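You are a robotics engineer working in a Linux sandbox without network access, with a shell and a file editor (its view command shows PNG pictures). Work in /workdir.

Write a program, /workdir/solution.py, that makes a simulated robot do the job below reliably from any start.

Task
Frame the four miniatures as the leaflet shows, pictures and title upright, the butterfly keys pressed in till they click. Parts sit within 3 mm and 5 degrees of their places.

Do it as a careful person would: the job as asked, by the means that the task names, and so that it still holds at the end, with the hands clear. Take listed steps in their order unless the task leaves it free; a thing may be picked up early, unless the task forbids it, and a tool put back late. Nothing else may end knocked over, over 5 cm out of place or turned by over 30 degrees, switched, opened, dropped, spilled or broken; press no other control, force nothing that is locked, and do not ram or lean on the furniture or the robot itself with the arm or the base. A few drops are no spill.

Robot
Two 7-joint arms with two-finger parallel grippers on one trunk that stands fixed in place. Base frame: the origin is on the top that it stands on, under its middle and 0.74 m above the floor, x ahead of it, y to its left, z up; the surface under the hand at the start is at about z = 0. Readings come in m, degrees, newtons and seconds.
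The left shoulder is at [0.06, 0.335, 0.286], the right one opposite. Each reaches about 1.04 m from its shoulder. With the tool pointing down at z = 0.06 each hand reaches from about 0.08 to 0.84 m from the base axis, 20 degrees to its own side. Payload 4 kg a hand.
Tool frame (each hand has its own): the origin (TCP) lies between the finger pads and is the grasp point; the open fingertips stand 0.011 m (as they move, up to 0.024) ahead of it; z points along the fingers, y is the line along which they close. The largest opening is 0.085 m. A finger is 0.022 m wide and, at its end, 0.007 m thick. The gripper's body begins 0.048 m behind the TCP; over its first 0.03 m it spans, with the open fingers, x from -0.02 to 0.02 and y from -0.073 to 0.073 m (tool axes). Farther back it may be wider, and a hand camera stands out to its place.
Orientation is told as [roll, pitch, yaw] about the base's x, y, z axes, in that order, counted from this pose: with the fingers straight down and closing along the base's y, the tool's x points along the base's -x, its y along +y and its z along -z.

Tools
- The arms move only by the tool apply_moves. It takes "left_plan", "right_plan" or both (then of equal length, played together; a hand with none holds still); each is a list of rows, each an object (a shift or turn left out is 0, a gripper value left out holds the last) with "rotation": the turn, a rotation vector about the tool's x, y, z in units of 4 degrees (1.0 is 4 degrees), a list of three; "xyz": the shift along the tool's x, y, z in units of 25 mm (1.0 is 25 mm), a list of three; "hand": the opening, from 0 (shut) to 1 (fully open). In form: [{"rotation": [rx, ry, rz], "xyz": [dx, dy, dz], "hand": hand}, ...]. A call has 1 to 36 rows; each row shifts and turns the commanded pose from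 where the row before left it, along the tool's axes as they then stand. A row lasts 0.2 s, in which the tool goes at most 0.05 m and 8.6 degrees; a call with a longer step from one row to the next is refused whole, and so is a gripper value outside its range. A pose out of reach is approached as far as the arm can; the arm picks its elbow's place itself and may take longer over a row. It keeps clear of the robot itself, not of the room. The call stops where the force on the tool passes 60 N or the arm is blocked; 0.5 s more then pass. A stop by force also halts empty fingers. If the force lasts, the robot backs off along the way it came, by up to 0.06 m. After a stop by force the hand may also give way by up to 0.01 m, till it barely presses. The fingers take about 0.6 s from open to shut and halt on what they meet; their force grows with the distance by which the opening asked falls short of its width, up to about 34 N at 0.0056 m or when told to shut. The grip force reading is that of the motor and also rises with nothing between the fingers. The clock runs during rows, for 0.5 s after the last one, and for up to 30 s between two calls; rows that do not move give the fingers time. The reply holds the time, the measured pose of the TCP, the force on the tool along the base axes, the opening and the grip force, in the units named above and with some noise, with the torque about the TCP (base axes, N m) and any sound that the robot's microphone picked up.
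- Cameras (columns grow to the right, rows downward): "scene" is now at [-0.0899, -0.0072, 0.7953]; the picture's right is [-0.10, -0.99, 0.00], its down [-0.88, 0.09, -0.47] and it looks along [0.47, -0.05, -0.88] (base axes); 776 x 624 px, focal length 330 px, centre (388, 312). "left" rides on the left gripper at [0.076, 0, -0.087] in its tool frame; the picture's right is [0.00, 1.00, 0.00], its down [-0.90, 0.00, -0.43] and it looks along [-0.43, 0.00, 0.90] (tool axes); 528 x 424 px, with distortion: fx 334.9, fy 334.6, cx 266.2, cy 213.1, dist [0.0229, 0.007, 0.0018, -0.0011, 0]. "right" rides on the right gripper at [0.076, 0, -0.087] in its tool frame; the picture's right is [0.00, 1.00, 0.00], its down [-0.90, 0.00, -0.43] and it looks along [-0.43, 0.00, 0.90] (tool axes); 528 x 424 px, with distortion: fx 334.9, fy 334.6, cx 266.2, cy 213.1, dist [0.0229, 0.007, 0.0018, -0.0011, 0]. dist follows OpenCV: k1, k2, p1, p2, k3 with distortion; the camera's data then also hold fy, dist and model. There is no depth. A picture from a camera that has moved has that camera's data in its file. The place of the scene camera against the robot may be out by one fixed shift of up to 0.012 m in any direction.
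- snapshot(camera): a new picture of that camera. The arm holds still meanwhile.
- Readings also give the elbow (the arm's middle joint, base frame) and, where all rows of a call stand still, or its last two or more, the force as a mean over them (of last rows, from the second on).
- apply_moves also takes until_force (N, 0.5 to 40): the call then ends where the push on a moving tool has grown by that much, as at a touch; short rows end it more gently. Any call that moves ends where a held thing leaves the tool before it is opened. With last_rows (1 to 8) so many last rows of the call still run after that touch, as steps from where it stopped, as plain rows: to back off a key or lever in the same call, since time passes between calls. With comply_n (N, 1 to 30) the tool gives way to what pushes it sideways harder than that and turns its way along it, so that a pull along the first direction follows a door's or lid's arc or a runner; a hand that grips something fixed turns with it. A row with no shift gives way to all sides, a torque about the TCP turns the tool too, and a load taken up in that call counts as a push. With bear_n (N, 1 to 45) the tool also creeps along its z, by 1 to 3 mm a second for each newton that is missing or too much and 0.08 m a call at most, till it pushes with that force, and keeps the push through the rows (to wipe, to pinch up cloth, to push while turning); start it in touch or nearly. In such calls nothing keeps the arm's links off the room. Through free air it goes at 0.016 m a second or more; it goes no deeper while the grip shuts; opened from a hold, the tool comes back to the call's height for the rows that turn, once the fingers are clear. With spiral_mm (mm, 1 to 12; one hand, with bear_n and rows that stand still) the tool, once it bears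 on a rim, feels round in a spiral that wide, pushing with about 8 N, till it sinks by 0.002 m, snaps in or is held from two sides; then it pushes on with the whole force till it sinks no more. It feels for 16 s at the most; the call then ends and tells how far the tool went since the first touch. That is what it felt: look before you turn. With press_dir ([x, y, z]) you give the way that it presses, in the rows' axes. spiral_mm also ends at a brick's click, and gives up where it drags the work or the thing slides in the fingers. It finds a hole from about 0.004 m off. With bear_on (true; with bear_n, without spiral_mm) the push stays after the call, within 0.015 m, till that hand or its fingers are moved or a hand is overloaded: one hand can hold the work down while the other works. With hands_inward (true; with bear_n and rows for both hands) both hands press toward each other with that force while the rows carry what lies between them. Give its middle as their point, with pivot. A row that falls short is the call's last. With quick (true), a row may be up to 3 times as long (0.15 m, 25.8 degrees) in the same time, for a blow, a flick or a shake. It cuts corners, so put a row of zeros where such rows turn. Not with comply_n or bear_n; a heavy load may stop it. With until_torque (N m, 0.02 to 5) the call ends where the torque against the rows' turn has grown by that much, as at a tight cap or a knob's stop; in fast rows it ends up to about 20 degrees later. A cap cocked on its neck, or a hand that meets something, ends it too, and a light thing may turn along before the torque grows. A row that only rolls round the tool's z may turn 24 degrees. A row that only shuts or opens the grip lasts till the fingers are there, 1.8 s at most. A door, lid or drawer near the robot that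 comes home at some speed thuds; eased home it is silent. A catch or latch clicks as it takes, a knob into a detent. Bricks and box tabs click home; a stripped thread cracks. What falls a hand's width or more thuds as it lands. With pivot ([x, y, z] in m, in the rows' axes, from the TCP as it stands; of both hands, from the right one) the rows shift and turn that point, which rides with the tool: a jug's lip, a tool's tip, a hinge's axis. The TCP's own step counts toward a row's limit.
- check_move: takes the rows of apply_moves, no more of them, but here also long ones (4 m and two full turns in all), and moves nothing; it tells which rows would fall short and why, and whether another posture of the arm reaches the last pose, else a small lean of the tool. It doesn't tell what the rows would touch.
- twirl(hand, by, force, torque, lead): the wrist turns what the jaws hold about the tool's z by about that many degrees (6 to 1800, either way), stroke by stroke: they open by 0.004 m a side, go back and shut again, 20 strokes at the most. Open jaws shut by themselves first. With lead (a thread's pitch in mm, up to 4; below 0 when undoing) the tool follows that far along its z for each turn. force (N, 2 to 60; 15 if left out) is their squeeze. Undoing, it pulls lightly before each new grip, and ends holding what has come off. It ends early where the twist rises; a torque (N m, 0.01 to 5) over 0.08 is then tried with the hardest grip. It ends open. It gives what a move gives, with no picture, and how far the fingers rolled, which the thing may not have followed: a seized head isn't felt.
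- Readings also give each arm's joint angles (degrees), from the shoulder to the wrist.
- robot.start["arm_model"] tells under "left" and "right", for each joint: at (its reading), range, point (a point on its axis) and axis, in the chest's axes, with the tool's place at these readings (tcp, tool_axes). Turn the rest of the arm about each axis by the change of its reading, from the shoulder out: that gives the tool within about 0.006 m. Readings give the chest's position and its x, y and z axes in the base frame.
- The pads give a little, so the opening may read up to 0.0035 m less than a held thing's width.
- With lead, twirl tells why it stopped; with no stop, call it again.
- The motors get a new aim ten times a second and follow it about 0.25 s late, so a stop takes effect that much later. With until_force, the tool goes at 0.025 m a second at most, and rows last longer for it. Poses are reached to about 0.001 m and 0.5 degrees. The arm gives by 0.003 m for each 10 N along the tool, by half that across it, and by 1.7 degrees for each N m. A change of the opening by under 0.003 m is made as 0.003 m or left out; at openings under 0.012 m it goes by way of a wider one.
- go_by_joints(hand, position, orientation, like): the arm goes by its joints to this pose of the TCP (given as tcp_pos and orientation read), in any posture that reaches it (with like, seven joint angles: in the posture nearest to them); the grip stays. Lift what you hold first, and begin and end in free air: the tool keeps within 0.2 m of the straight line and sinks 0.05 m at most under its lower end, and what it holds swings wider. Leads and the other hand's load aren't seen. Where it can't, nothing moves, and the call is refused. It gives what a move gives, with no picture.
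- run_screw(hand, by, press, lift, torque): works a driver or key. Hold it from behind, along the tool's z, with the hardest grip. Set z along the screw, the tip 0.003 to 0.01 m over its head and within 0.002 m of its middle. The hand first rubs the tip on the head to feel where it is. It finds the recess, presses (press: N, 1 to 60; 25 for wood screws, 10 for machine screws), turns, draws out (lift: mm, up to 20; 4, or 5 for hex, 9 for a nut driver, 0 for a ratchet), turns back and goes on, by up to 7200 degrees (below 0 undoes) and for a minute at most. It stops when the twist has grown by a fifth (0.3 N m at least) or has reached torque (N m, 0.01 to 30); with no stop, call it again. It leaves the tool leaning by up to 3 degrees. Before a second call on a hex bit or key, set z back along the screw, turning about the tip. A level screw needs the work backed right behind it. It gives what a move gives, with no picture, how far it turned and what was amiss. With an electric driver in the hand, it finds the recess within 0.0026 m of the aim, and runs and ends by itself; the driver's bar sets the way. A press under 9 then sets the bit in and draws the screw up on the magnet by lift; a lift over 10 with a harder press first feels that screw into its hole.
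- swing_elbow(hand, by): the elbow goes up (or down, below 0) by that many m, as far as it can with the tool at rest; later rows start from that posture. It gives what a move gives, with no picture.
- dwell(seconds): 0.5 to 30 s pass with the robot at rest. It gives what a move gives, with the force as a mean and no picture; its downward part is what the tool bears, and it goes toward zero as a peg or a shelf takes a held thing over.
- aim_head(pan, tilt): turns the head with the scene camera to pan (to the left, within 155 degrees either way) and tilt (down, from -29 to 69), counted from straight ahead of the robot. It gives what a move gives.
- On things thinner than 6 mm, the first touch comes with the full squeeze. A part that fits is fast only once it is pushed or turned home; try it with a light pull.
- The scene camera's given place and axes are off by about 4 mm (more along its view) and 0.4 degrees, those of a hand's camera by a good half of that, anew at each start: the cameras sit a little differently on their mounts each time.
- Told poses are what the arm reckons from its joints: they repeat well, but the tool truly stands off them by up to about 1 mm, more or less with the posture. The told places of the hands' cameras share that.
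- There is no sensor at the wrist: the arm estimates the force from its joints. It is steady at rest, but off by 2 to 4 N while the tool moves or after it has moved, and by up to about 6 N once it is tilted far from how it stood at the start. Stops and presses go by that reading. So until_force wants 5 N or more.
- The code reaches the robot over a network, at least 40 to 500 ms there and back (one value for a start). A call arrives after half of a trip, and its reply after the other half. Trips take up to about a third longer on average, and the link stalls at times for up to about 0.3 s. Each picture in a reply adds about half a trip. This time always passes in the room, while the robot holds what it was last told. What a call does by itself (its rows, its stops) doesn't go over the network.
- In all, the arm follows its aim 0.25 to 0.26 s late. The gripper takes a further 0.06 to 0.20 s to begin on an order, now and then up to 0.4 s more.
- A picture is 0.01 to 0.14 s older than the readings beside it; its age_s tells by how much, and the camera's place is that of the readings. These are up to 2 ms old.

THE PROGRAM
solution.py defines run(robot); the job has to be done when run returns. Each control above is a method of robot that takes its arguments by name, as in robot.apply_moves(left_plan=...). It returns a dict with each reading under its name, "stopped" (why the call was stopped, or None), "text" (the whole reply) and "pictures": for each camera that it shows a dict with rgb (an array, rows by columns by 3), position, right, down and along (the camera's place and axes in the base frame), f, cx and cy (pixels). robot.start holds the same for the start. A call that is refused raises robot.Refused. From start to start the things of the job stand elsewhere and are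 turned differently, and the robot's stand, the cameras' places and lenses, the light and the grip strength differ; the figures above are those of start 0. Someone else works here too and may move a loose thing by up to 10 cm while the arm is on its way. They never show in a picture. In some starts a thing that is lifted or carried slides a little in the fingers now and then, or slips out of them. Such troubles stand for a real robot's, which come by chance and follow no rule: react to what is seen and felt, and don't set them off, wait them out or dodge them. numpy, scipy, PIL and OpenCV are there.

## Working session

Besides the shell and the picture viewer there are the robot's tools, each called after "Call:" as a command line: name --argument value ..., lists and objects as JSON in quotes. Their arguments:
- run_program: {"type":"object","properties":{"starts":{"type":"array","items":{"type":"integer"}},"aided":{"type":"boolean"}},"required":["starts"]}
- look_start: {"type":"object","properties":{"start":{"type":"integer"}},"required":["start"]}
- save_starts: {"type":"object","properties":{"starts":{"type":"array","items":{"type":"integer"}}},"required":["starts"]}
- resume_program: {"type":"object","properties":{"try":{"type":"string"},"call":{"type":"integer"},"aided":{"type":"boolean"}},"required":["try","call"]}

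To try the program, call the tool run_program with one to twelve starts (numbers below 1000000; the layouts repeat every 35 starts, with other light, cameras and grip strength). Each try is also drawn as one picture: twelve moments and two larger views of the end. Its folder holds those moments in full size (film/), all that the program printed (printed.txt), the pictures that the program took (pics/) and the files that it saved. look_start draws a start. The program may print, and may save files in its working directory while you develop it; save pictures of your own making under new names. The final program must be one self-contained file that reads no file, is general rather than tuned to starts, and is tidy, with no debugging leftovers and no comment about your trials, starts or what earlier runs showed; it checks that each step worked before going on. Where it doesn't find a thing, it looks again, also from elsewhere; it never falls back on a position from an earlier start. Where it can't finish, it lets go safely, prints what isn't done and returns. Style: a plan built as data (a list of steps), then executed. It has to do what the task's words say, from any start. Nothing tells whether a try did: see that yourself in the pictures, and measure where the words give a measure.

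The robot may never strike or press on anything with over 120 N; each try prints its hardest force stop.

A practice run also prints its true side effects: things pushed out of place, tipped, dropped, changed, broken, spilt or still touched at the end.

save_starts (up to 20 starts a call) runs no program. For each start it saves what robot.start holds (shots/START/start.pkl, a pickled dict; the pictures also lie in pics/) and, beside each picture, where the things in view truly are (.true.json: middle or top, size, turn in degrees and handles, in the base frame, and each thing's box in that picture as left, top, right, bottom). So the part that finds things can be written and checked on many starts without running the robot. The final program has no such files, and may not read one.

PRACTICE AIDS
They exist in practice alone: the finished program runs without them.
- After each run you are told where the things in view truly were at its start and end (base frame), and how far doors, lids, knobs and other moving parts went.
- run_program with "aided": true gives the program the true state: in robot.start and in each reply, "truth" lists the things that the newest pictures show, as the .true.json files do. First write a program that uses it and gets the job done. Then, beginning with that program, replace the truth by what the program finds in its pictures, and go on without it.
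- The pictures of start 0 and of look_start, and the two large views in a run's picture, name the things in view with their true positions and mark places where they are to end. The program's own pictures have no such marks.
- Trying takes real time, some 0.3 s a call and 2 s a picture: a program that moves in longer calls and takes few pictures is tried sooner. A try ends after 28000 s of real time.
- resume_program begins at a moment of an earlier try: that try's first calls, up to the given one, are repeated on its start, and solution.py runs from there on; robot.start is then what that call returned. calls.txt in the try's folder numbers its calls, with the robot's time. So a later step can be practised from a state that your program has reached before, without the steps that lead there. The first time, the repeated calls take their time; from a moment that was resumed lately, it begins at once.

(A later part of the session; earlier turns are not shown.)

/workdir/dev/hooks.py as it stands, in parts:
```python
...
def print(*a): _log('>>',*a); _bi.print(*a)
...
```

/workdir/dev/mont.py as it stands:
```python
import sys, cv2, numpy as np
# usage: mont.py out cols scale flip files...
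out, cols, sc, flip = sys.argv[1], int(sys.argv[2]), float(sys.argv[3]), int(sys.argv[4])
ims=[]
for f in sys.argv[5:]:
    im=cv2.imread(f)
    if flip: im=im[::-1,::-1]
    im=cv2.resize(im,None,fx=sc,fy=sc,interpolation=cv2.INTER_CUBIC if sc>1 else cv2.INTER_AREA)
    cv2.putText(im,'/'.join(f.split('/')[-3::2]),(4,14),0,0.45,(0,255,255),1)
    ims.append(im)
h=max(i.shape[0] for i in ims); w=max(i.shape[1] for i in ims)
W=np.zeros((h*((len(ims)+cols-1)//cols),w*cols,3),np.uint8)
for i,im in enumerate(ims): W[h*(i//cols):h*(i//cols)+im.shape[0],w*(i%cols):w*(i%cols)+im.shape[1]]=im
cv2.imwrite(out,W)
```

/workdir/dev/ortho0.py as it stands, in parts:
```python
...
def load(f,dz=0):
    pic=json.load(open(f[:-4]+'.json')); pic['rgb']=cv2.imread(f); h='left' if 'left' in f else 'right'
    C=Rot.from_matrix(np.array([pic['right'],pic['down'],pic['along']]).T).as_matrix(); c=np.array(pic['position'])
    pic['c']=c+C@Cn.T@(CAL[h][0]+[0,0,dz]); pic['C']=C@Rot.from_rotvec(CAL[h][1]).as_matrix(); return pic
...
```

Call:
run_program --starts '[0,1,4]' --aided true

```text
start 0: the program ran to its end; ended at 94 s after 27 calls; force stops 0; side effects: none; picture: runs/008_start0/film.png
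truly, at the start (base frame, m): green miniature painting middle [0.5, 0.204, 0.006], turned 154.0 degrees; yellow miniature painting middle [0.542, -0.34, 0.006], turned -61.0 degrees; red miniature painting middle [0.27, -0.239, 0.006], turned -54.0 degrees; blue miniature painting middle [0.451, 0.112, 0.006], turned -3.0 degrees; pinned moulding middle [0.285, -0.487, 0.016], turned -1.0 degrees; moulding middle [0.298, 0.22, 0.011], turned -19.0 degrees; moulding middle [0.435, -0.419, 0.011], turned -3.0 degrees; moulding middle [0.243, 0.35, 0.011], turned 165.0 degrees; title plate middle [0.431, -0.284, 0.005], turned 77.0 degrees; butterfly key middle [0.158, -0.1, 0.007], turned 141.0 degrees; butterfly key middle [0.516, 0.008, 0.007], turned -53.0 degrees; butterfly key middle [0.091, 0.067, 0.007], turned 67.0 degrees; butterfly key middle [0.234, 0.103, 0.007], turned 133.0 degrees; leaflet middle [0.672, -0.054, 0.133], turned -90.0 degrees; frame back middle [0.345, -0.07, 0.015], turned -90.0 degrees; shut pencil case middle [0.365, 0.485, 0.017], turned -82.0 degrees
truly, at the end (base frame, m): green miniature painting middle [0.442, 0.054, 0.02], turned -137.0 degrees; yellow miniature painting middle [0.542, -0.34, 0.006], turned -61.0 degrees; red miniature painting middle [0.27, -0.239, 0.006], turned -54.0 degrees; blue miniature painting middle [0.451, 0.112, 0.006], turned -3.0 degrees; pinned moulding middle [0.285, -0.487, 0.016], turned -1.0 degrees; moulding middle [0.298, 0.22, 0.011], turned -19.0 degrees; moulding middle [0.435, -0.419, 0.011], turned -3.0 degrees; moulding middle [0.243, 0.35, 0.011], turned 165.0 degrees; title plate middle [0.431, -0.284, 0.005], turned 77.0 degrees; butterfly key middle [0.158, -0.1, 0.007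], turned 141.0 degrees; butterfly key middle [0.516, 0.008, 0.007], turned -53.0 degrees; butterfly key middle [0.091, 0.067, 0.007], turned 67.0 degrees; butterfly key middle [0.234, 0.103, 0.007], turned 133.0 degrees; sketchbook middle [0.355, -0.625, 0.009], turned -95.0 degrees; shut pencil case middle [0.365, 0.485, 0.017], turned -82.0 degrees
not done: the green miniature slipped out of the fingers
calls 27 sim 93.4 real 93

start 1: the program ran to its end; ended at 55 s after 16 calls; force stops 0; side effects: none; picture: runs/008_start1/film.png
truly, at the start (base frame, m): green miniature painting middle [0.361, 0.132, 0.006], turned -83.0 degrees; yellow miniature painting middle [0.288, -0.281, 0.006], turned 32.0 degrees; red miniature painting middle [0.521, -0.171, 0.006], turned 84.0 degrees; blue miniature painting middle [0.474, 0.191, 0.006], turned 142.0 degrees; pinned moulding middle [0.293, -0.457, 0.016], turned 4.0 degrees; moulding middle [0.305, 0.239, 0.011], turned 1.0 degrees; moulding middle [0.313, -0.383, 0.011], turned 3.0 degrees; moulding middle [0.454, 0.313, 0.011], turned 2.0 degrees; title plate middle [0.424, -0.291, 0.005], turned 120.0 degrees; butterfly key middle [0.449, 0.259, 0.007], turned 3.0 degrees; butterfly key middle [0.089, 0.036, 0.007], turned 45.0 degrees; butterfly key middle [0.288, 0.148, 0.007], turned 137.0 degrees; butterfly key middle [0.528, 0.066, 0.007], turned -156.0 degrees; leaflet middle [0.669, -0.07, 0.133], turned -90.0 degrees; frame back middle [0.345, -0.07, 0.015], turned -90.0 degrees; shut pencil case middle [0.365, 0.485, 0.017], turned -82.0 degrees
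truly, at the end (base frame, m): green miniature painting middle [0.361, 0.132, 0.006], turned -83.0 degrees; yellow miniature painting middle [0.288, -0.281, 0.006], turned 32.0 degrees; red miniature painting middle [0.521, -0.171, 0.006], turned 84.0 degrees; blue miniature painting middle [0.474, 0.191, 0.006], turned 142.0 degrees; pinned moulding middle [0.293, -0.457, 0.016], turned 4.0 degrees; moulding middle [0.305, 0.239, 0.011], turned 1.0 degrees; moulding middle [0.313, -0.383, 0.011], turned 3.0 degrees; moulding middle [0.454, 0.313, 0.011], turned 2.0 degrees; title plate middle [0.424, -0.291, 0.005], turned 120.0 degrees; butterfly key middle [0.449, 0.259, 0.007], turned 3.0 degrees; butterfly key middle [0.089, 0.036, 0.007], turned 45.0 degrees; butterfly key middle [0.288, 0.148, 0.007], turned 137.0 degrees; butterfly key middle [0.528, 0.066, 0.007], turned -156.0 degrees; sketchbook middle [0.355, -0.625, 0.009], turned -95.0 degrees; shut pencil case middle [0.365, 0.485, 0.017], turned -82.0 degrees
not done: the pegs are not to be seen
calls 16 sim 54.8 real 55

start 4: the program ran to its end; ended at 76 s after 25 calls; force stops 0; side effects: none; picture: runs/008_start4/film.png
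truly, at the start (base frame, m): green miniature painting middle [0.356, 0.108, 0.006], turned -82.0 degrees; yellow miniature painting middle [0.352, -0.426, 0.006], turned 49.0 degrees; red miniature painting middle [0.514, -0.095, 0.006], turned 120.0 degrees; blue miniature painting middle [0.518, 0.042, 0.006], turned 74.0 degrees; pinned moulding middle [0.57, -0.42, 0.016], turned -120.0 degrees; moulding middle [0.279, 0.222, 0.011], turned 4.0 degrees; moulding middle [0.331, -0.338, 0.011], turned 6.0 degrees; moulding middle [0.34, 0.309, 0.011], turned -5.0 degrees; title plate middle [0.168, -0.231, 0.005], turned 144.0 degrees; butterfly key middle [0.205, 0.079, 0.007], turned 89.0 degrees; butterfly key middle [0.44, 0.162, 0.007], turned 162.0 degrees; butterfly key middle [0.549, 0.225, 0.007], turned -152.0 degrees; butterfly key middle [0.452, 0.383, 0.007], turned -32.0 degrees; frame back middle [0.345, -0.07, 0.015], turned -90.0 degrees; leaflet middle [0.669, -0.07, 0.133], turned -90.0 degrees; shut pencil case middle [0.365, 0.485, 0.017], turned -82.0 degrees
truly, at the end (base frame, m): green miniature painting middle [0.322, 0.131, 0.006], turned -80.0 degrees; yellow miniature painting middle [0.352, -0.426, 0.006], turned 49.0 degrees; red miniature painting middle [0.514, -0.095, 0.006], turned 120.0 degrees; blue miniature painting middle [0.518, 0.042, 0.006], turned 74.0 degrees; pinned moulding middle [0.57, -0.42, 0.016], turned -120.0 degrees; moulding middle [0.279, 0.222, 0.011], turned 4.0 degrees; moulding middle [0.331, -0.338, 0.011], turned 6.0 degrees; moulding middle [0.34, 0.309, 0.011], turned -5.0 degrees; title plate middle [0.168, -0.231, 0.005], turned 144.0 degrees; butterfly key middle [0.205, 0.079, 0.007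], turned 89.0 degrees; butterfly key middle [0.44, 0.162, 0.007], turned 162.0 degrees; butterfly key middle [0.549, 0.225, 0.007], turned -152.0 degrees; butterfly key middle [0.452, 0.383, 0.007], turned -32.0 degrees; sketchbook middle [0.355, -0.625, 0.009], turned -95.0 degrees; shut pencil case middle [0.365, 0.485, 0.017], turned -82.0 degrees
not done: the fingers did not close on the green miniature
calls 25 sim 76.0 real 76
```

```bash
ls /workdir/runs
```

```text
002_start1
003_start0
004_start0
005_start0
006_start13
007_start0
008_start0
008_start1
008_start4
```

```bash
cd /workdir; tail -14 runs/008_start0/log.txt | cut -c1-330; echo; tail -9 runs/008_start1/log.txt | cut -c1-200; echo; tail -14 runs/008_start4/log.txt | cut -c1-200; python3 - <<'E'
import pickle
L=pickle.load(open('/workdir/runs/008_start0/log.pkl','rb'))
for n,name,kw,r in L[-4:]: print(n,name,r['text'].split('head pan')[1])
E
python3 dev/mont.py /tmp/m.png 3 1 0 $(ls runs/008_start1/pics/*t.png | tail -3) $(ls runs/008_start4/pics/*t.png | tail -2) $(ls runs/008_start0/film/* | tail -1); ls runs/008_start0/film
```

```text
17 go_by r  t 67.2 [497.6, 200.4, 119.3] [-0.2, 0.2, -22.1] F [-0.7, -0.9, -0.6] w 85.1 0.1 [45, 65, -22, 33, 20, 84, 101]  
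18 snapshot right
     fit MINIATURE [499.77, 205.43, 0.0, 0.0, -0.0, 63.36] d [0.09, 0.19, 0.0, 0.0, -0.0, -0.64] sup 0.88 seen 1.00
19 go_by r  t 73.6 [499.4, 205.1, 119.4] [0.1, 0.0, -116.7] F [-1.1, 1.6, -1.9] w 85.1 0.1 [46, 66, -21, 32, 19, 84, 7]  
20 snapshot right
     fit MINIATURE [499.72, 205.02, 0.0, -0.0, -0.0, 63.84] d [-0.39, -0.13, 0.0, -0.0, -0.0, -0.16] sup 0.84 seen 1.00
21 apply r  t 75.8 [500.3, 205.6, 55.1] [0.1, -0.1, -116.2] F [-0.2, -0.1, -0.8] w 69.2 0.0 [45, 69, -20, 36, 19, 76, 6]  
22 apply r {'until_force': 8.0} t 78.8 [499.9, 205.3, 24.3] [0.1, -0.1, -116.2] F [-0.7, 0.8, -0.7] w 69.2 0.0 [45, 71, -20, 38, 19, 73, 6]  
23 apply r  t 80.8 [499.8, 205.3, 24.4] [0.1, -0.1, -116.2] F [-0.9, 0.6, -0.7] w 55.9 33.5 [45, 71, -20, 38, 19, 73, 6]  
24 apply r  t 82.6 [499.4, 205.0, 84.3] [0.1, -0.1, -116.2] F [-0.7, 0.6, 0.4] w 55.9 33.1 [46, 68, -20, 35, 19, 80, 7]  
25 go_by r  t 87.0 [444.9, 54.2, 95.8] [0.6, 0.1, -38.4] F [-1.3, 0.1, 0.4] w 48.8 0.0 [28, 47, -30, 82, 26, 57, 77] stopped (right hand): the held thing left the tool; the commanded pose is now the measured one 
>> not done: the green miniature slipped out of the fingers
26 go_by r  t 89.9 [528.4, -454.9, 240.8] [2.3, -4.8, -144.7] F [-0.2, -0.2, -0.4] w 48.8 0.1 [-13, 28, -1, 82, 6, 72, 45]  
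27 go_by r  t 93.4 [193.3, -696.2, 370.5] [0.0, 0.1, 109.9] F [1.3, 1.3, -0.9] w 48.8 0.1 [-68, 10, 3, 83, -1, 86, 1]  

     fit KEY [291.35, 146.69, -0.0, 0.0, -0.0, 2.77] d [-0.65, -0.23, -0.0, 0.0, -0.0, 2.77] sup 0.98 seen 1.00
     fit KEY [529.83, 63.81, -0.0, 0.0, -0.0, 69.45] d [0.9, 0.17, -0.0, 0.0, -0.0, -20.55] sup 1.00 seen 1.00
12 go_by r  t 46.2 [445.3, -449.4, 287.6] [4.6, -1.0, 143.0] F [-0.3, 0.4, 0.6] w 85.2 0.2 [-14, 16, 0, 91, 4, 75, -24]  
13 go_by r  t 48.9 [369.7, -71.0, 189.8] [0.1, -0.2, 179.8] F [-0.8, -0.1, 0.6] w 85.2 0.0 [10, 26, -41, 103, 20, 58, -60]  
14 snapshot right
     fit group [349.52, -68.95, 14.53, -0.07, -0.35, -89.5] d [-2.13, -3.35, -0.47, -0.07, -0.35, 0.7] sup 0.43 seen 1.00
>> not done: the pegs are not to be seen
15 go_by r  t 51.7 [450.1, -451.1, 287.9] [4.1, -0.8, 143.4] F [-1.5, 0.4, 0.3] w 85.2 0.1 [-14, 17, 1, 90, 3, 75, -23]  
16 go_by r  t 54.8 [193.0, -696.6, 370.0] [-0.1, -0.1, 110.2] F [-0.5, 0.7, 0.0] w 85.2 0.1 [-68, 10, 2, 83, 0, 86, 1]  

     fit group [344.7, -70.44, 15.22, -0.02, -0.26, -90.16] d [-0.43, -1.75, 0.22, -0.02, -0.26, 0.06] sup 0.90 seen 1.00
16 go_by r  t 59.0 [319.3, -70.6, 189.7] [0.2, 0.0, -0.5] F [0.4, -0.9, 0.1] w 85.0 0.0 [7, 24, -50, 110, 22, 56, 112]  
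17 snapshot right
     fit group [343.79, -72.73, 15.2, -0.01, -0.18, -90.18] d [-0.16, 3.33, 0.2, -0.01, -0.18, 0.05] sup 0.96 seen 1.00
18 go_by r  t 61.6 [356.5, 106.7, 119.3] [0.1, 0.3, 9.4] F [-0.3, -0.8, 0.1] w 85.0 0.1 [39, 44, -30, 84, 24, 58, 115]  
19 snapshot right
     fit MINIATURE [355.84, 107.43, -0.0, -0.0, 0.0, 7.35] d [-0.47, 0.73, -0.0, -0.0, 0.0, -0.65] sup 0.79 seen 1.00
20 apply r  t 63.3 [355.8, 107.5, 54.1] [-0.2, 0.1, 7.4] F [0.4, -0.3, 1.3] w 69.0 0.1 [40, 49, -27, 87, 26, 50, 111]  
21 apply r {'until_force': 8.0} t 66.1 [355.8, 109.2, 27.7] [0.3, 0.0, 7.6] F [-1.5, -1.0, 6.0] w 69.8 2.0 [41, 52, -26, 88, 28, 47, 110]  
22 apply r  t 67.5 [356.3, 111.0, 29.0] [0.6, -0.1, 7.6] F [-0.1, 2.6, 7.6] w 49.5 2.7 [41, 52, -26, 88, 28, 47, 110]  
>> not done: the fingers did not close on the green miniature
23 apply r  t 68.8 [355.3, 107.1, 77.9] [0.0, 0.1, 7.5] F [0.3, 0.3, 0.3] w 48.0 0.0 [40, 47, -28, 86, 26, 53, 112]  
24 go_by r  t 72.1 [533.3, -411.2, 232.3] [0.8, -5.5, -121.9] F [-0.7, -0.6, 1.0] w 48.0 0.1 [-6, 28, 1, 84, 5, 70, 63]  
25 go_by r  t 76.0 [193.5, -696.8, 370.1] [-0.1, 0.3, 109.8] F [0.3, -0.6, 0.3] w 48.0 0.0 [-68, 10, 2, 84, 0, 86, 1]  
24 apply_moves , tilt: [-5.9, 62.1]
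25 go_by_joints , tilt: [-5.9, 62.1]
stopped (right hand): the held thing left the tool; the commanded pose is now the measured one
26 go_by_joints , tilt: [-5.9, 62.1]
27 go_by_joints , tilt: [-5.9, 62.1]
00_0s.png
01_0s.png
02_17s.png
03_24s.png
04_34s.png
05_42s.png
06_49s.png
07_67s.png
08_74s.png
09_79s.png
10_93s.png
11_94s.png
```

View /tmp/m.png

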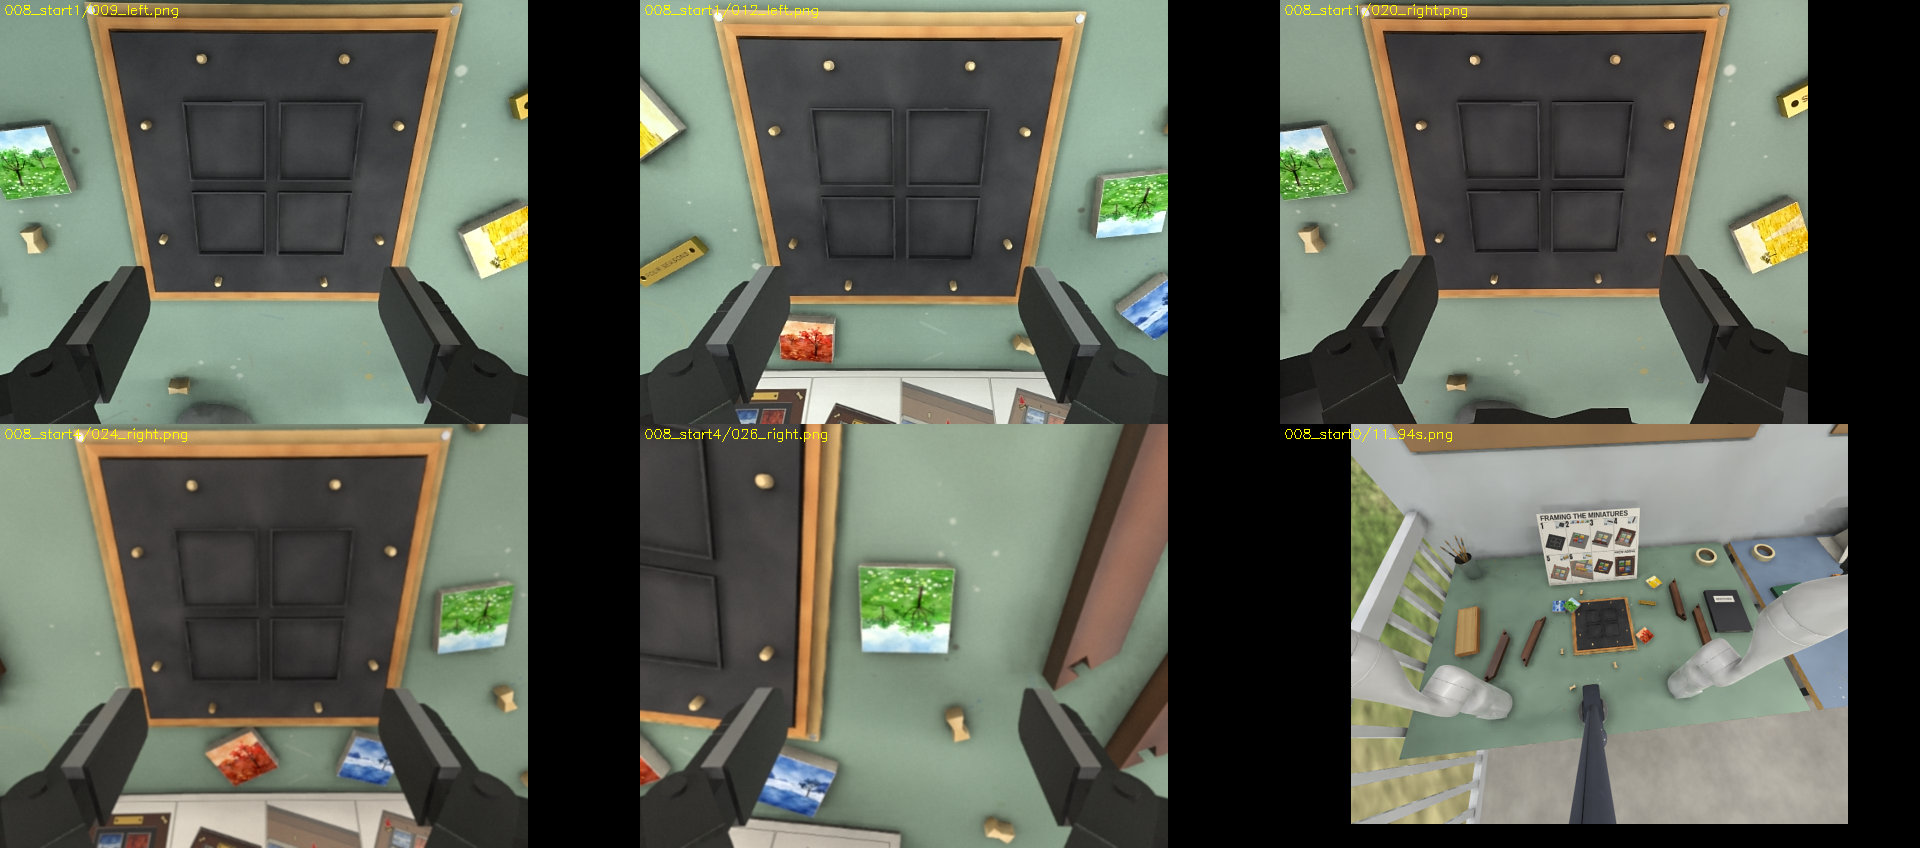

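```bash
cd /workdir && wc -l parts/* && cat parts/a_geometry.py parts/b_shapes.py parts/c_vision.py
```

```text
   81 parts/a_geometry.py
  103 parts/b_shapes.py
  186 parts/c_vision.py
  196 parts/d_arms.py
  112 parts/e_kinds.py
  120 parts/f_motion.py
  321 parts/g_job.py
 1119 total
"""Frames the four miniatures: pictures, mouldings, butterfly keys and title plate.

Lengths are in mm and angles in degrees; a pose is a 4 x 4 matrix in the robot's base frame.
A part's own frame has its origin under its middle, x along its length and y towards the top
of its picture or title.  The board's frame has its origin on the middle of the frame back.
"""
import itertools
import math
from dataclasses import dataclass

import cv2
import numpy as np
from scipy.optimize import least_squares, linear_sum_assignment
from scipy.spatial.transform import Rotation


# ---------------------------------------------------------------- poses

def pose(x=0.0, y=0.0, z=0.0, roll=0.0, pitch=0.0, yaw=0.0):
    sr, sp, sy = (math.sin(math.radians(a)) for a in (roll, pitch, yaw))
    cr, cp, cy = (math.cos(math.radians(a)) for a in (roll, pitch, yaw))
    return np.array([[cy * cp, cy * sp * sr - sy * cr, cy * sp * cr + sy * sr, x],
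                     [sy * cp, sy * sp * sr + cy * cr, sy * sp * cr - cy * sr, y],
                     [-sp, cp * sr, cp * cr, z],
                     [0.0, 0.0, 0.0, 1.0]])


def inv(T):
    out = np.eye(4)
    out[:3, :3] = T[:3, :3].T
    out[:3, 3] = -T[:3, :3].T @ T[:3, 3]
    return out


def carry(T, points):
    return np.asarray(points, float) @ T[:3, :3].T + T[:3, 3]


def raised(T, height):
    return pose(z=height) @ T


def yaw_of(T):
    return math.degrees(math.atan2(T[1, 0], T[0, 0]))


def lean_of(T):
    return math.degrees(math.acos(np.clip(T[2, 2], -1, 1)))


def turn_between(A, B):
    """The rotation vector, in A's axes, that takes A's orientation to B's."""
    return np.degrees(Rotation.from_matrix(A[:3, :3].T @ B[:3, :3]).as_rotvec())


def apart(A, B):
    """Distance and angle between two poses."""
    return np.linalg.norm(A[:3, 3] - B[:3, 3]), np.linalg.norm(turn_between(A, B))


def between(A, B, share):
    out = np.eye(4)
    out[:3, :3] = A[:3, :3] @ Rotation.from_rotvec(np.radians(turn_between(A, B)) * share).as_matrix()
    out[:3, 3] = A[:3, 3] + (B[:3, 3] - A[:3, 3]) * share
    return out


def nearest_on(path, point):
    """The pose on a chain of poses that lies nearest to a point."""
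    poses = [between(A, B, share) for A, B in zip(path, path[1:]) for share in np.linspace(0, 1, 13)]
    return min(poses, key=lambda T: math.dist(T[:3, 3], point))


def box(xs, ys, zs):
    return np.array(list(itertools.product(xs, ys, zs)), float)


def rectangle(length, width):
    return np.array([(-1, -1), (1, -1), (1, 1), (-1, 1)]) * (length / 2, width / 2)


# ---------------------------------------------------------------- shapes

class Prism:
    """An upright solid with a counter-clockwise outline, seen by its edges."""

    def __init__(self, outline, height, spacing, foot_weight=0.3):
        self.outline, self.height, self.foot_weight = np.array(outline, float), height, foot_weight
        points, along = [], []
        for a, b in zip(self.outline, np.roll(self.outline, -1, axis=0)):
            length = np.linalg.norm(b - a)
            count = max(2, round(length / spacing))
            for s in np.linspace(1.3, length - 1.3, count):
                points.append([*(a + (b - a) * s / length), height])
                along.append([*((b - a) / length), 0.0])
        self.points, self.along = np.array(points), np.array(along)
        self.outward = np.cross(self.along, (0, 0, 1))
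        hull = cv2.convexHull(self.outline.astype(np.float32))
        self.on_hull = np.array([cv2.pointPolygonTest(hull, (p[0], p[1]), True) < 0.3 for p in points])
        self.corners = np.array([(x, y, z) for x, y in hull[:, 0] for z in (0, height)])
        self.radius = np.linalg.norm(self.outline, axis=1).max()
        low, high = self.outline.min(axis=0), self.outline.max(axis=0)
        step = max(1.5, self.radius / 25)
        grid = box(np.arange(low[0], high[0], step), np.arange(low[1], high[1], step), [height])
        self.face = grid[self.depth(grid) > 1.2]

    def depth(self, points):
        """How far inside the outline each point lies; below zero outside."""
        contour = self.outline.astype(np.float32)
        return np.array([cv2.pointPolygonTest(contour, (p[0], p[1]), True) for p in points])

    def edges(self, eye):
        """Points, directions and weights of the edges that show from `eye`."""
        sight = eye - self.points
        side_px = 335 * self.height * (sight * self.outward).sum(axis=1) / (sight ** 2).sum(axis=1)
        foot = (side_px > 3) & self.on_hull & (self.foot_weight > 0)
        weight = np.where((side_px > 0.5) & (side_px <= 3), 0.3, 1.0)
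        return (np.vstack([self.points, self.points[foot] * (1, 1, 0)]),
                np.vstack([self.along, self.along[foot]]),
                np.concatenate([weight, np.full(foot.sum(), self.foot_weight)]))


class Round:
    """A peg, pin or hole, given as rings of (radius, height) and seen by its silhouette."""

    def __init__(self, *rings, weight=1.0):
        self.rings, self.weight = np.array(rings, float), weight
        angles = np.radians(np.arange(0, 360, 22.5))
        self.outward = np.column_stack([np.cos(angles), np.sin(angles)])

    def edges(self, eye):
        shear = self.outward @ (-eye[:2] / eye[2])
        ring = self.rings[np.argmax(self.rings[:, 0] + np.outer(shear, self.rings[:, 1]), axis=1)]
        along = np.column_stack([-self.outward[:, 1], self.outward[:, 0], np.zeros(len(ring))])
        return np.column_stack([self.outward * ring[:, :1], ring[:, 1]]), along, np.full(len(ring), self.weight)


class Group:
    """Several shapes, each with its pose."""

    def __init__(self, members):
        self.members = list(members)

    def edges(self, eye):
        found = [(T, *shape.edges(carry(inv(T), eye))) for shape, T in self.members]
        return (np.vstack([carry(T, points) for T, points, _, _ in found]),
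                np.vstack([along @ T[:3, :3].T for T, _, along, _ in found]),
                np.concatenate([weight for _, _, _, weight in found]))


def mirrored(right_half):
    return list(right_half) + [(-x, y) for x, y in reversed(right_half)]


MINIATURE = Prism(rectangle(56, 56), 12, 3.0)
MOULDING = Prism(mirrored([(111.4, -16), (98.7, -3.3), (93.0, -13.1), (83.5, -3.8), (93.4, 2.0), (79.4, 16)]), 22, 3.0)
MOULDING_TOP = Prism(MOULDING.outline, 22, 1.5, foot_weight=0)
KEY = Prism([(-11, -6.2), (0, -3.05), (11, -6.2), (11, 6.2), (0, 3.05), (-11, 6.2)], 13, 1.2, foot_weight=0)
PLATE = Prism(rectangle(76, 18), 9, 2.0)
JIG_BASE = Prism(rectangle(259, 259), 6, 6.0, foot_weight=0)
JIG_RIM = Prism(rectangle(241.6, 241.6), 12, 6.0, foot_weight=0)
BOARD = Prism(rectangle(224, 224), 15, 6.0, foot_weight=0)
LEAFLET_FOOT = Prism(rectangle(420, 24), 0, 8.0)
PEG = Round((3, 0), (3, 7), (2, 9))
PEGS = [pose(yaw=side) @ pose(x, -96) for side in (0, 90, 180, 270) for x in (-50, 50)]
PINS = [(Round((1.5, 31)), pose(x)) for x in (-31, 31)]
PLATE_HOLES = [(Round((2.65, 9)), pose(x)) for x in (-31, 31)]

# Colours are ranges of log(R/G), log(B/G) and log(G), each counted from the bench's own colour.
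ANY = (-9, 9)
COLOURS = {
    'green': ((-9, -0.10), (-9, -0.28), ANY),
    'yellow': ((0.10, 0.60), (-9, -0.80), (-0.1, 9)),
    'red': ((0.72, 9), (-9, 0.15), ANY),
    'blue': ((-9, 0.10), (0.25, 9), (-1.0, 9)),
    'dark wood': ((0.24, 0.85), (-0.32, 0.30), (-9, -0.15)),
    'pale wood': ((0.16, 0.48), (-0.40, 0.02), (0.0, 9)),
    'brass': ((0.20, 0.55), (-1.0, -0.36), (-0.45, 0.45)),
    'gold': ((0.0, 0.7), (-9, -0.3), (-0.6, 9)),
    'black': ((-0.1, 0.35), (-0.1, 0.5), (-9, -0.45)),
    'paper': ((0.04, 0.35), (0.0, 0.35), (-0.05, 9)),
}


# ---------------------------------------------------------------- seeing

class View:
    """One picture with its camera; `mount` corrects the camera's told pose."""

    def __init__(self, picture, mount=np.eye(4)):
        self.told = np.eye(4)
        axes = np.array([picture['right'], picture['down'], picture['along']]).T
        self.told[:3, :3] = Rotation.from_matrix(axes).as_matrix()
        self.told[:3, 3] = 1000 * np.array(picture['position'])
        self.pose = self.told @ mount
        self.focal = np.array([picture['f'], picture.get('fy', picture['f'])])
        self.centre = np.array([picture['cx'], picture['cy']])
        self.dist = picture.get('dist', (0, 0, 0, 0, 0))
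        self.image = np.asarray(picture['rgb'], np.float32)
        self.free = np.zeros(self.image.shape[:2], np.uint8)
        self.free[3:-3, 3:-3] = 1
        red, green, blue = np.moveaxis(np.log(cv2.GaussianBlur(self.image, (0, 0), 0.7) + 4), 2, 0)
        tones = np.dstack([red - green, blue - green, green])
        self.tones = tones - self.bench_tone(tones[::4, ::4].reshape(-1, 3))

    @staticmethod
    def bench_tone(tones):
        """The commonest greenish colour in the picture."""
        greenness = -tones[:, 0] - tones[:, 1]
        tones = tones[(greenness > 0.2) & (greenness < 0.62) & (tones[:, 2] > 4.0)]
        if len(tones) < 50:
            return np.array([-0.14, -0.2, 5.0], np.float32)
        counts, a, b = np.histogram2d(tones[:, 0], tones[:, 1], bins=50, range=[(-0.6, 0.4), (-0.7, 0.3)])
        i, j = np.unravel_index(cv2.GaussianBlur(counts, (0, 0), 1).argmax(), counts.shape)
        near = np.hypot(tones[:, 0] - a[i] - 0.01, tones[:, 1] - b[j] - 0.01) < 0.06
        return np.median(tones[near], axis=0)

    def pixels(self, points):
        """Where points given in the camera's frame show."""
        depth = np.maximum(points[..., 2], 1.0)
        x, y = np.clip(points[..., 0] / depth, -3, 3), np.clip(points[..., 1] / depth, -3, 3)
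        k1, k2, p1, p2, k3 = self.dist
        r2 = x * x + y * y
        gain = 1 + r2 * (k1 + r2 * (k2 + r2 * k3))
        return np.stack([x * gain + 2 * p1 * x * y + p2 * (r2 + 2 * x * x),
                         y * gain + 2 * p2 * x * y + p1 * (r2 + 2 * y * y)], axis=-1) * self.focal + self.centre

    def project(self, points):
        return self.pixels(carry(inv(self.pose), points))

    @staticmethod
    def sample(image, pixels, mode=cv2.INTER_LINEAR):
        grid = pixels.astype(np.float32)
        if grid.ndim == 2:
            return cv2.remap(image, grid[None], None, mode)[0]
        return cv2.remap(image, grid, None, mode)

    def shows(self, pixels):
        return self.sample(self.free, pixels, cv2.INTER_NEAREST) > 0

    def hide(self, corners, margin=3):
        """Marks what a convex solid covers as not to be used."""
        hull = cv2.convexHull(self.project(corners).round().astype(np.int32))
        cv2.fillConvexPoly(self.free, hull, 0)
        cv2.polylines(self.free, [hull], True, 0, 2 * margin)

    def coloured(self, colour, pixels):
        """How well the picture has this colour at these pixels, from 0 to 1."""
        tones, (low, high) = self.sample(self.tones, pixels), np.array(COLOURS[colour]).T
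        return np.clip(np.minimum(tones - low, high - tones).min(axis=-1) / 0.08 + 0.5, 0, 1)

    def brightness(self, T, xs, ys, z):
        """The picture's brightness on a grid in the frame T; rows follow ys."""
        grid = box(xs, ys, [z]).reshape(len(xs), len(ys), 3).swapaxes(0, 1)
        return self.sample(self.image, self.project(carry(T, grid))).mean(axis=-1)

    def trace(self, shape, T, reach):
        """Finds the edges of a shape with pose T in the camera's frame, up to `reach` pixels off."""
        points, along, weight = shape.edges(inv(T)[:3, 3])
        at = self.pixels(carry(T, points))
        tangent = self.pixels(carry(T, points + 0.1 * along)) - at
        tangent /= np.linalg.norm(tangent, axis=1, keepdims=True) + 1e-9
        normal = tangent[:, ::-1] * (1, -1)
        keep = self.shows(at)
        if not keep.any():
            return points[keep], normal[keep], at[keep], weight[keep], weight[keep], 0.0
        seen = weight[keep].sum() / weight.sum()
        points, weight, at, tangent, normal = (v[keep] for v in (points, weight, at, tangent, normal))
        offsets = np.arange(-reach - 1, reach + 1.1, 0.5)
        line = at[:, None] + offsets[:, None] * normal[:, None]
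        profile = sum(self.sample(self.image, line + s * tangent[:, None], cv2.INTER_CUBIC) for s in (-1, 0, 1)) / 3
        slope = np.sqrt(((profile[:, 2:] - profile[:, :-2]) ** 2).mean(axis=2))
        before, middle, after = slope[:, :-2], slope[:, 1:-1], slope[:, 2:]
        offsets = offsets[2:-2]
        peaks = np.where((middle >= before) & (middle > after), middle, 0)
        rows = np.arange(len(points))
        best = np.argmax(np.sqrt(peaks) * np.exp(-0.5 * (offsets / reach) ** 2), axis=1)
        before, middle, after = before[rows, best], middle[rows, best], after[rows, best]
        shift = offsets[best] + np.clip(0.25 * (before - after) / np.minimum(before - 2 * middle + after, -1e-6), -0.25, 0.25)
        contrast = peaks[rows, best] / (profile.mean(axis=(1, 2)) + 30)
        return points, normal, at + shift[:, None] * normal, weight, np.clip((contrast - 0.02) / 0.04, 0, 1), seen


@dataclass
class Sighting:
    pose: np.ndarray
    support: float = 0.0    # share of the visible edges that the picture has
    seen: float = 0.0       # share of the edges that is visible


def fit_edges(view, shape, guess, sigma, x):
    """Moves the shape by x = (shift, turn), expected within `sigma` of zero, onto its edges."""
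    start = inv(view.pose) @ guess
    for reach in (4, 2.5, 1.5, 1.5):
        points, normal, found, weight, strength, seen = view.trace(shape, start @ pose(*x), reach)
        if len(points) < 8:
            return Sighting(guess)

        def misses(x):
            return ((view.pixels(carry(start @ pose(*x), points)) - found) * normal).sum(axis=1)

        miss = misses(x)
        slopes = np.column_stack([(misses(x + 0.01 * step) - miss) / 0.01 for step in np.eye(6)])
        change = np.zeros(6)
        for scale in (reach, reach / 2, reach / 3, reach / 3):
            w = 200 * weight / weight.sum() * strength / (1 + ((miss + slopes @ change) / scale) ** 2) ** 2
            change = np.linalg.solve(slopes.T @ (slopes * w[:, None]) + np.diag(sigma ** -2),
                                     -slopes.T @ (miss * w) - x / sigma ** 2)
        x = x + change
    support = (weight * strength * np.exp(-0.5 * (misses(x) / 0.7) ** 2)).sum() / weight.sum()
    return Sighting(guess @ pose(*x), support, seen)


LYING = (20, 20, 0.05, 0.02, 0.02, 20)


def refine(view, shape, guess, sigma=LYING, spread=2.0):
    """The best edge fit that is found from the guess and from a ring of starts round it."""
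    starts = [(0, 0)] + [(spread * math.cos(a), spread * math.sin(a)) for a in np.radians(range(0, 360, 60)) if spread]
    fits = [fit_edges(view, shape, guess, np.array(sigma, float), np.array([x, y, 0, 0, 0, 0.0])) for x, y in starts]
    return max(fits, key=lambda sighting: sighting.support)


def colour_share(view, prism, colour, T):
    pixels = view.project(carry(T, prism.face))
    shown = view.shows(pixels)
    return float(view.coloured(colour, pixels)[shown].mean()) if shown.any() else 0.0


def stencil(prism, yaw, step, size):
    """What the top of a prism looks like to `sweep`: edge directions, its face and a ring round it."""
    T, out = pose(yaw=yaw), np.zeros((size, size, 4), np.float32)
    cells = np.round(carry(T, prism.points)[:, :2] / step).astype(int) + size // 2
    normal = prism.outward @ T[:3, :3].T
    angle = 2 * np.arctan2(normal[:, 1], normal[:, 0])
    np.add.at(out, (cells[:, 1], cells[:, 0], 0), np.cos(angle) / len(cells))
    np.add.at(out, (cells[:, 1], cells[:, 0], 1), np.sin(angle) / len(cells))
    ring = (prism.points + 14 * prism.outward)[prism.on_hull]
    for channel, points in ((2, prism.face), (3, ring)):
        cells = np.round(carry(T, points)[:, :2] / step).astype(int) + size // 2
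        np.add.at(out, (cells[:, 1], cells[:, 0], channel), 1 / len(cells))
    return out


def sweep(view, prism, colour, centre, half, step, yaws, floor=0.0, count=4):
    """The likeliest poses, with scores, of a prism that lies at height `floor` within `half` of `centre`."""
    pad = math.ceil((prism.radius + 15) / step)
    xs, ys = (centre[i] + step * np.arange(-round(half[i] / step) - pad, round(half[i] / step) + pad + 1) for i in (0, 1))
    pixels = view.project(np.dstack([*np.meshgrid(xs, ys), np.full((len(ys), len(xs)), floor + prism.height)]))
    shown = view.shows(pixels)
    image = np.log(view.sample(cv2.GaussianBlur(view.image, (0, 0), 0.8), pixels) + 20)
    gx, gy = (cv2.Sobel(image, cv2.CV_32F, i, 1 - i) / 8 for i in (1, 0))
    scale = shown / ((gx * gx + gy * gy).sum(axis=2) + 0.06 ** 2)
    tint = view.coloured(colour, pixels) * shown
    features = np.dstack([(gx * gx - gy * gy).sum(axis=2) * scale, 2 * (gx * gy).sum(axis=2) * scale,
                          0.7 * tint, -0.5 * tint]).astype(np.float32)
    scores = np.array([cv2.matchTemplate(features, stencil(prism, yaw, step, 2 * pad + 1), cv2.TM_CCORR) for yaw in yaws])
    scores *= cv2.dilate(tint, np.ones((9, 9)))[pad:-pad, pad:-pad] > 0.5
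    found = []
    for _ in range(count):
        k, j, i = np.unravel_index(scores.argmax(), scores.shape)
        T = pose(xs[i + pad], ys[j + pad], floor, yaw=yaws[k])
        found.append((float(scores[k, j, i]), T))
        taken = np.zeros(scores.shape[1:], np.uint8)
        outline = ((carry(T, prism.corners)[:, :2] - (xs[pad], ys[pad])) / step).round().astype(np.int32)
        cv2.fillConvexPoly(taken, cv2.convexHull(outline), 1)
        scores[:, cv2.dilate(taken, np.ones((3, 3)), iterations=math.ceil(7 / step)) > 0] = -1
    return found
```

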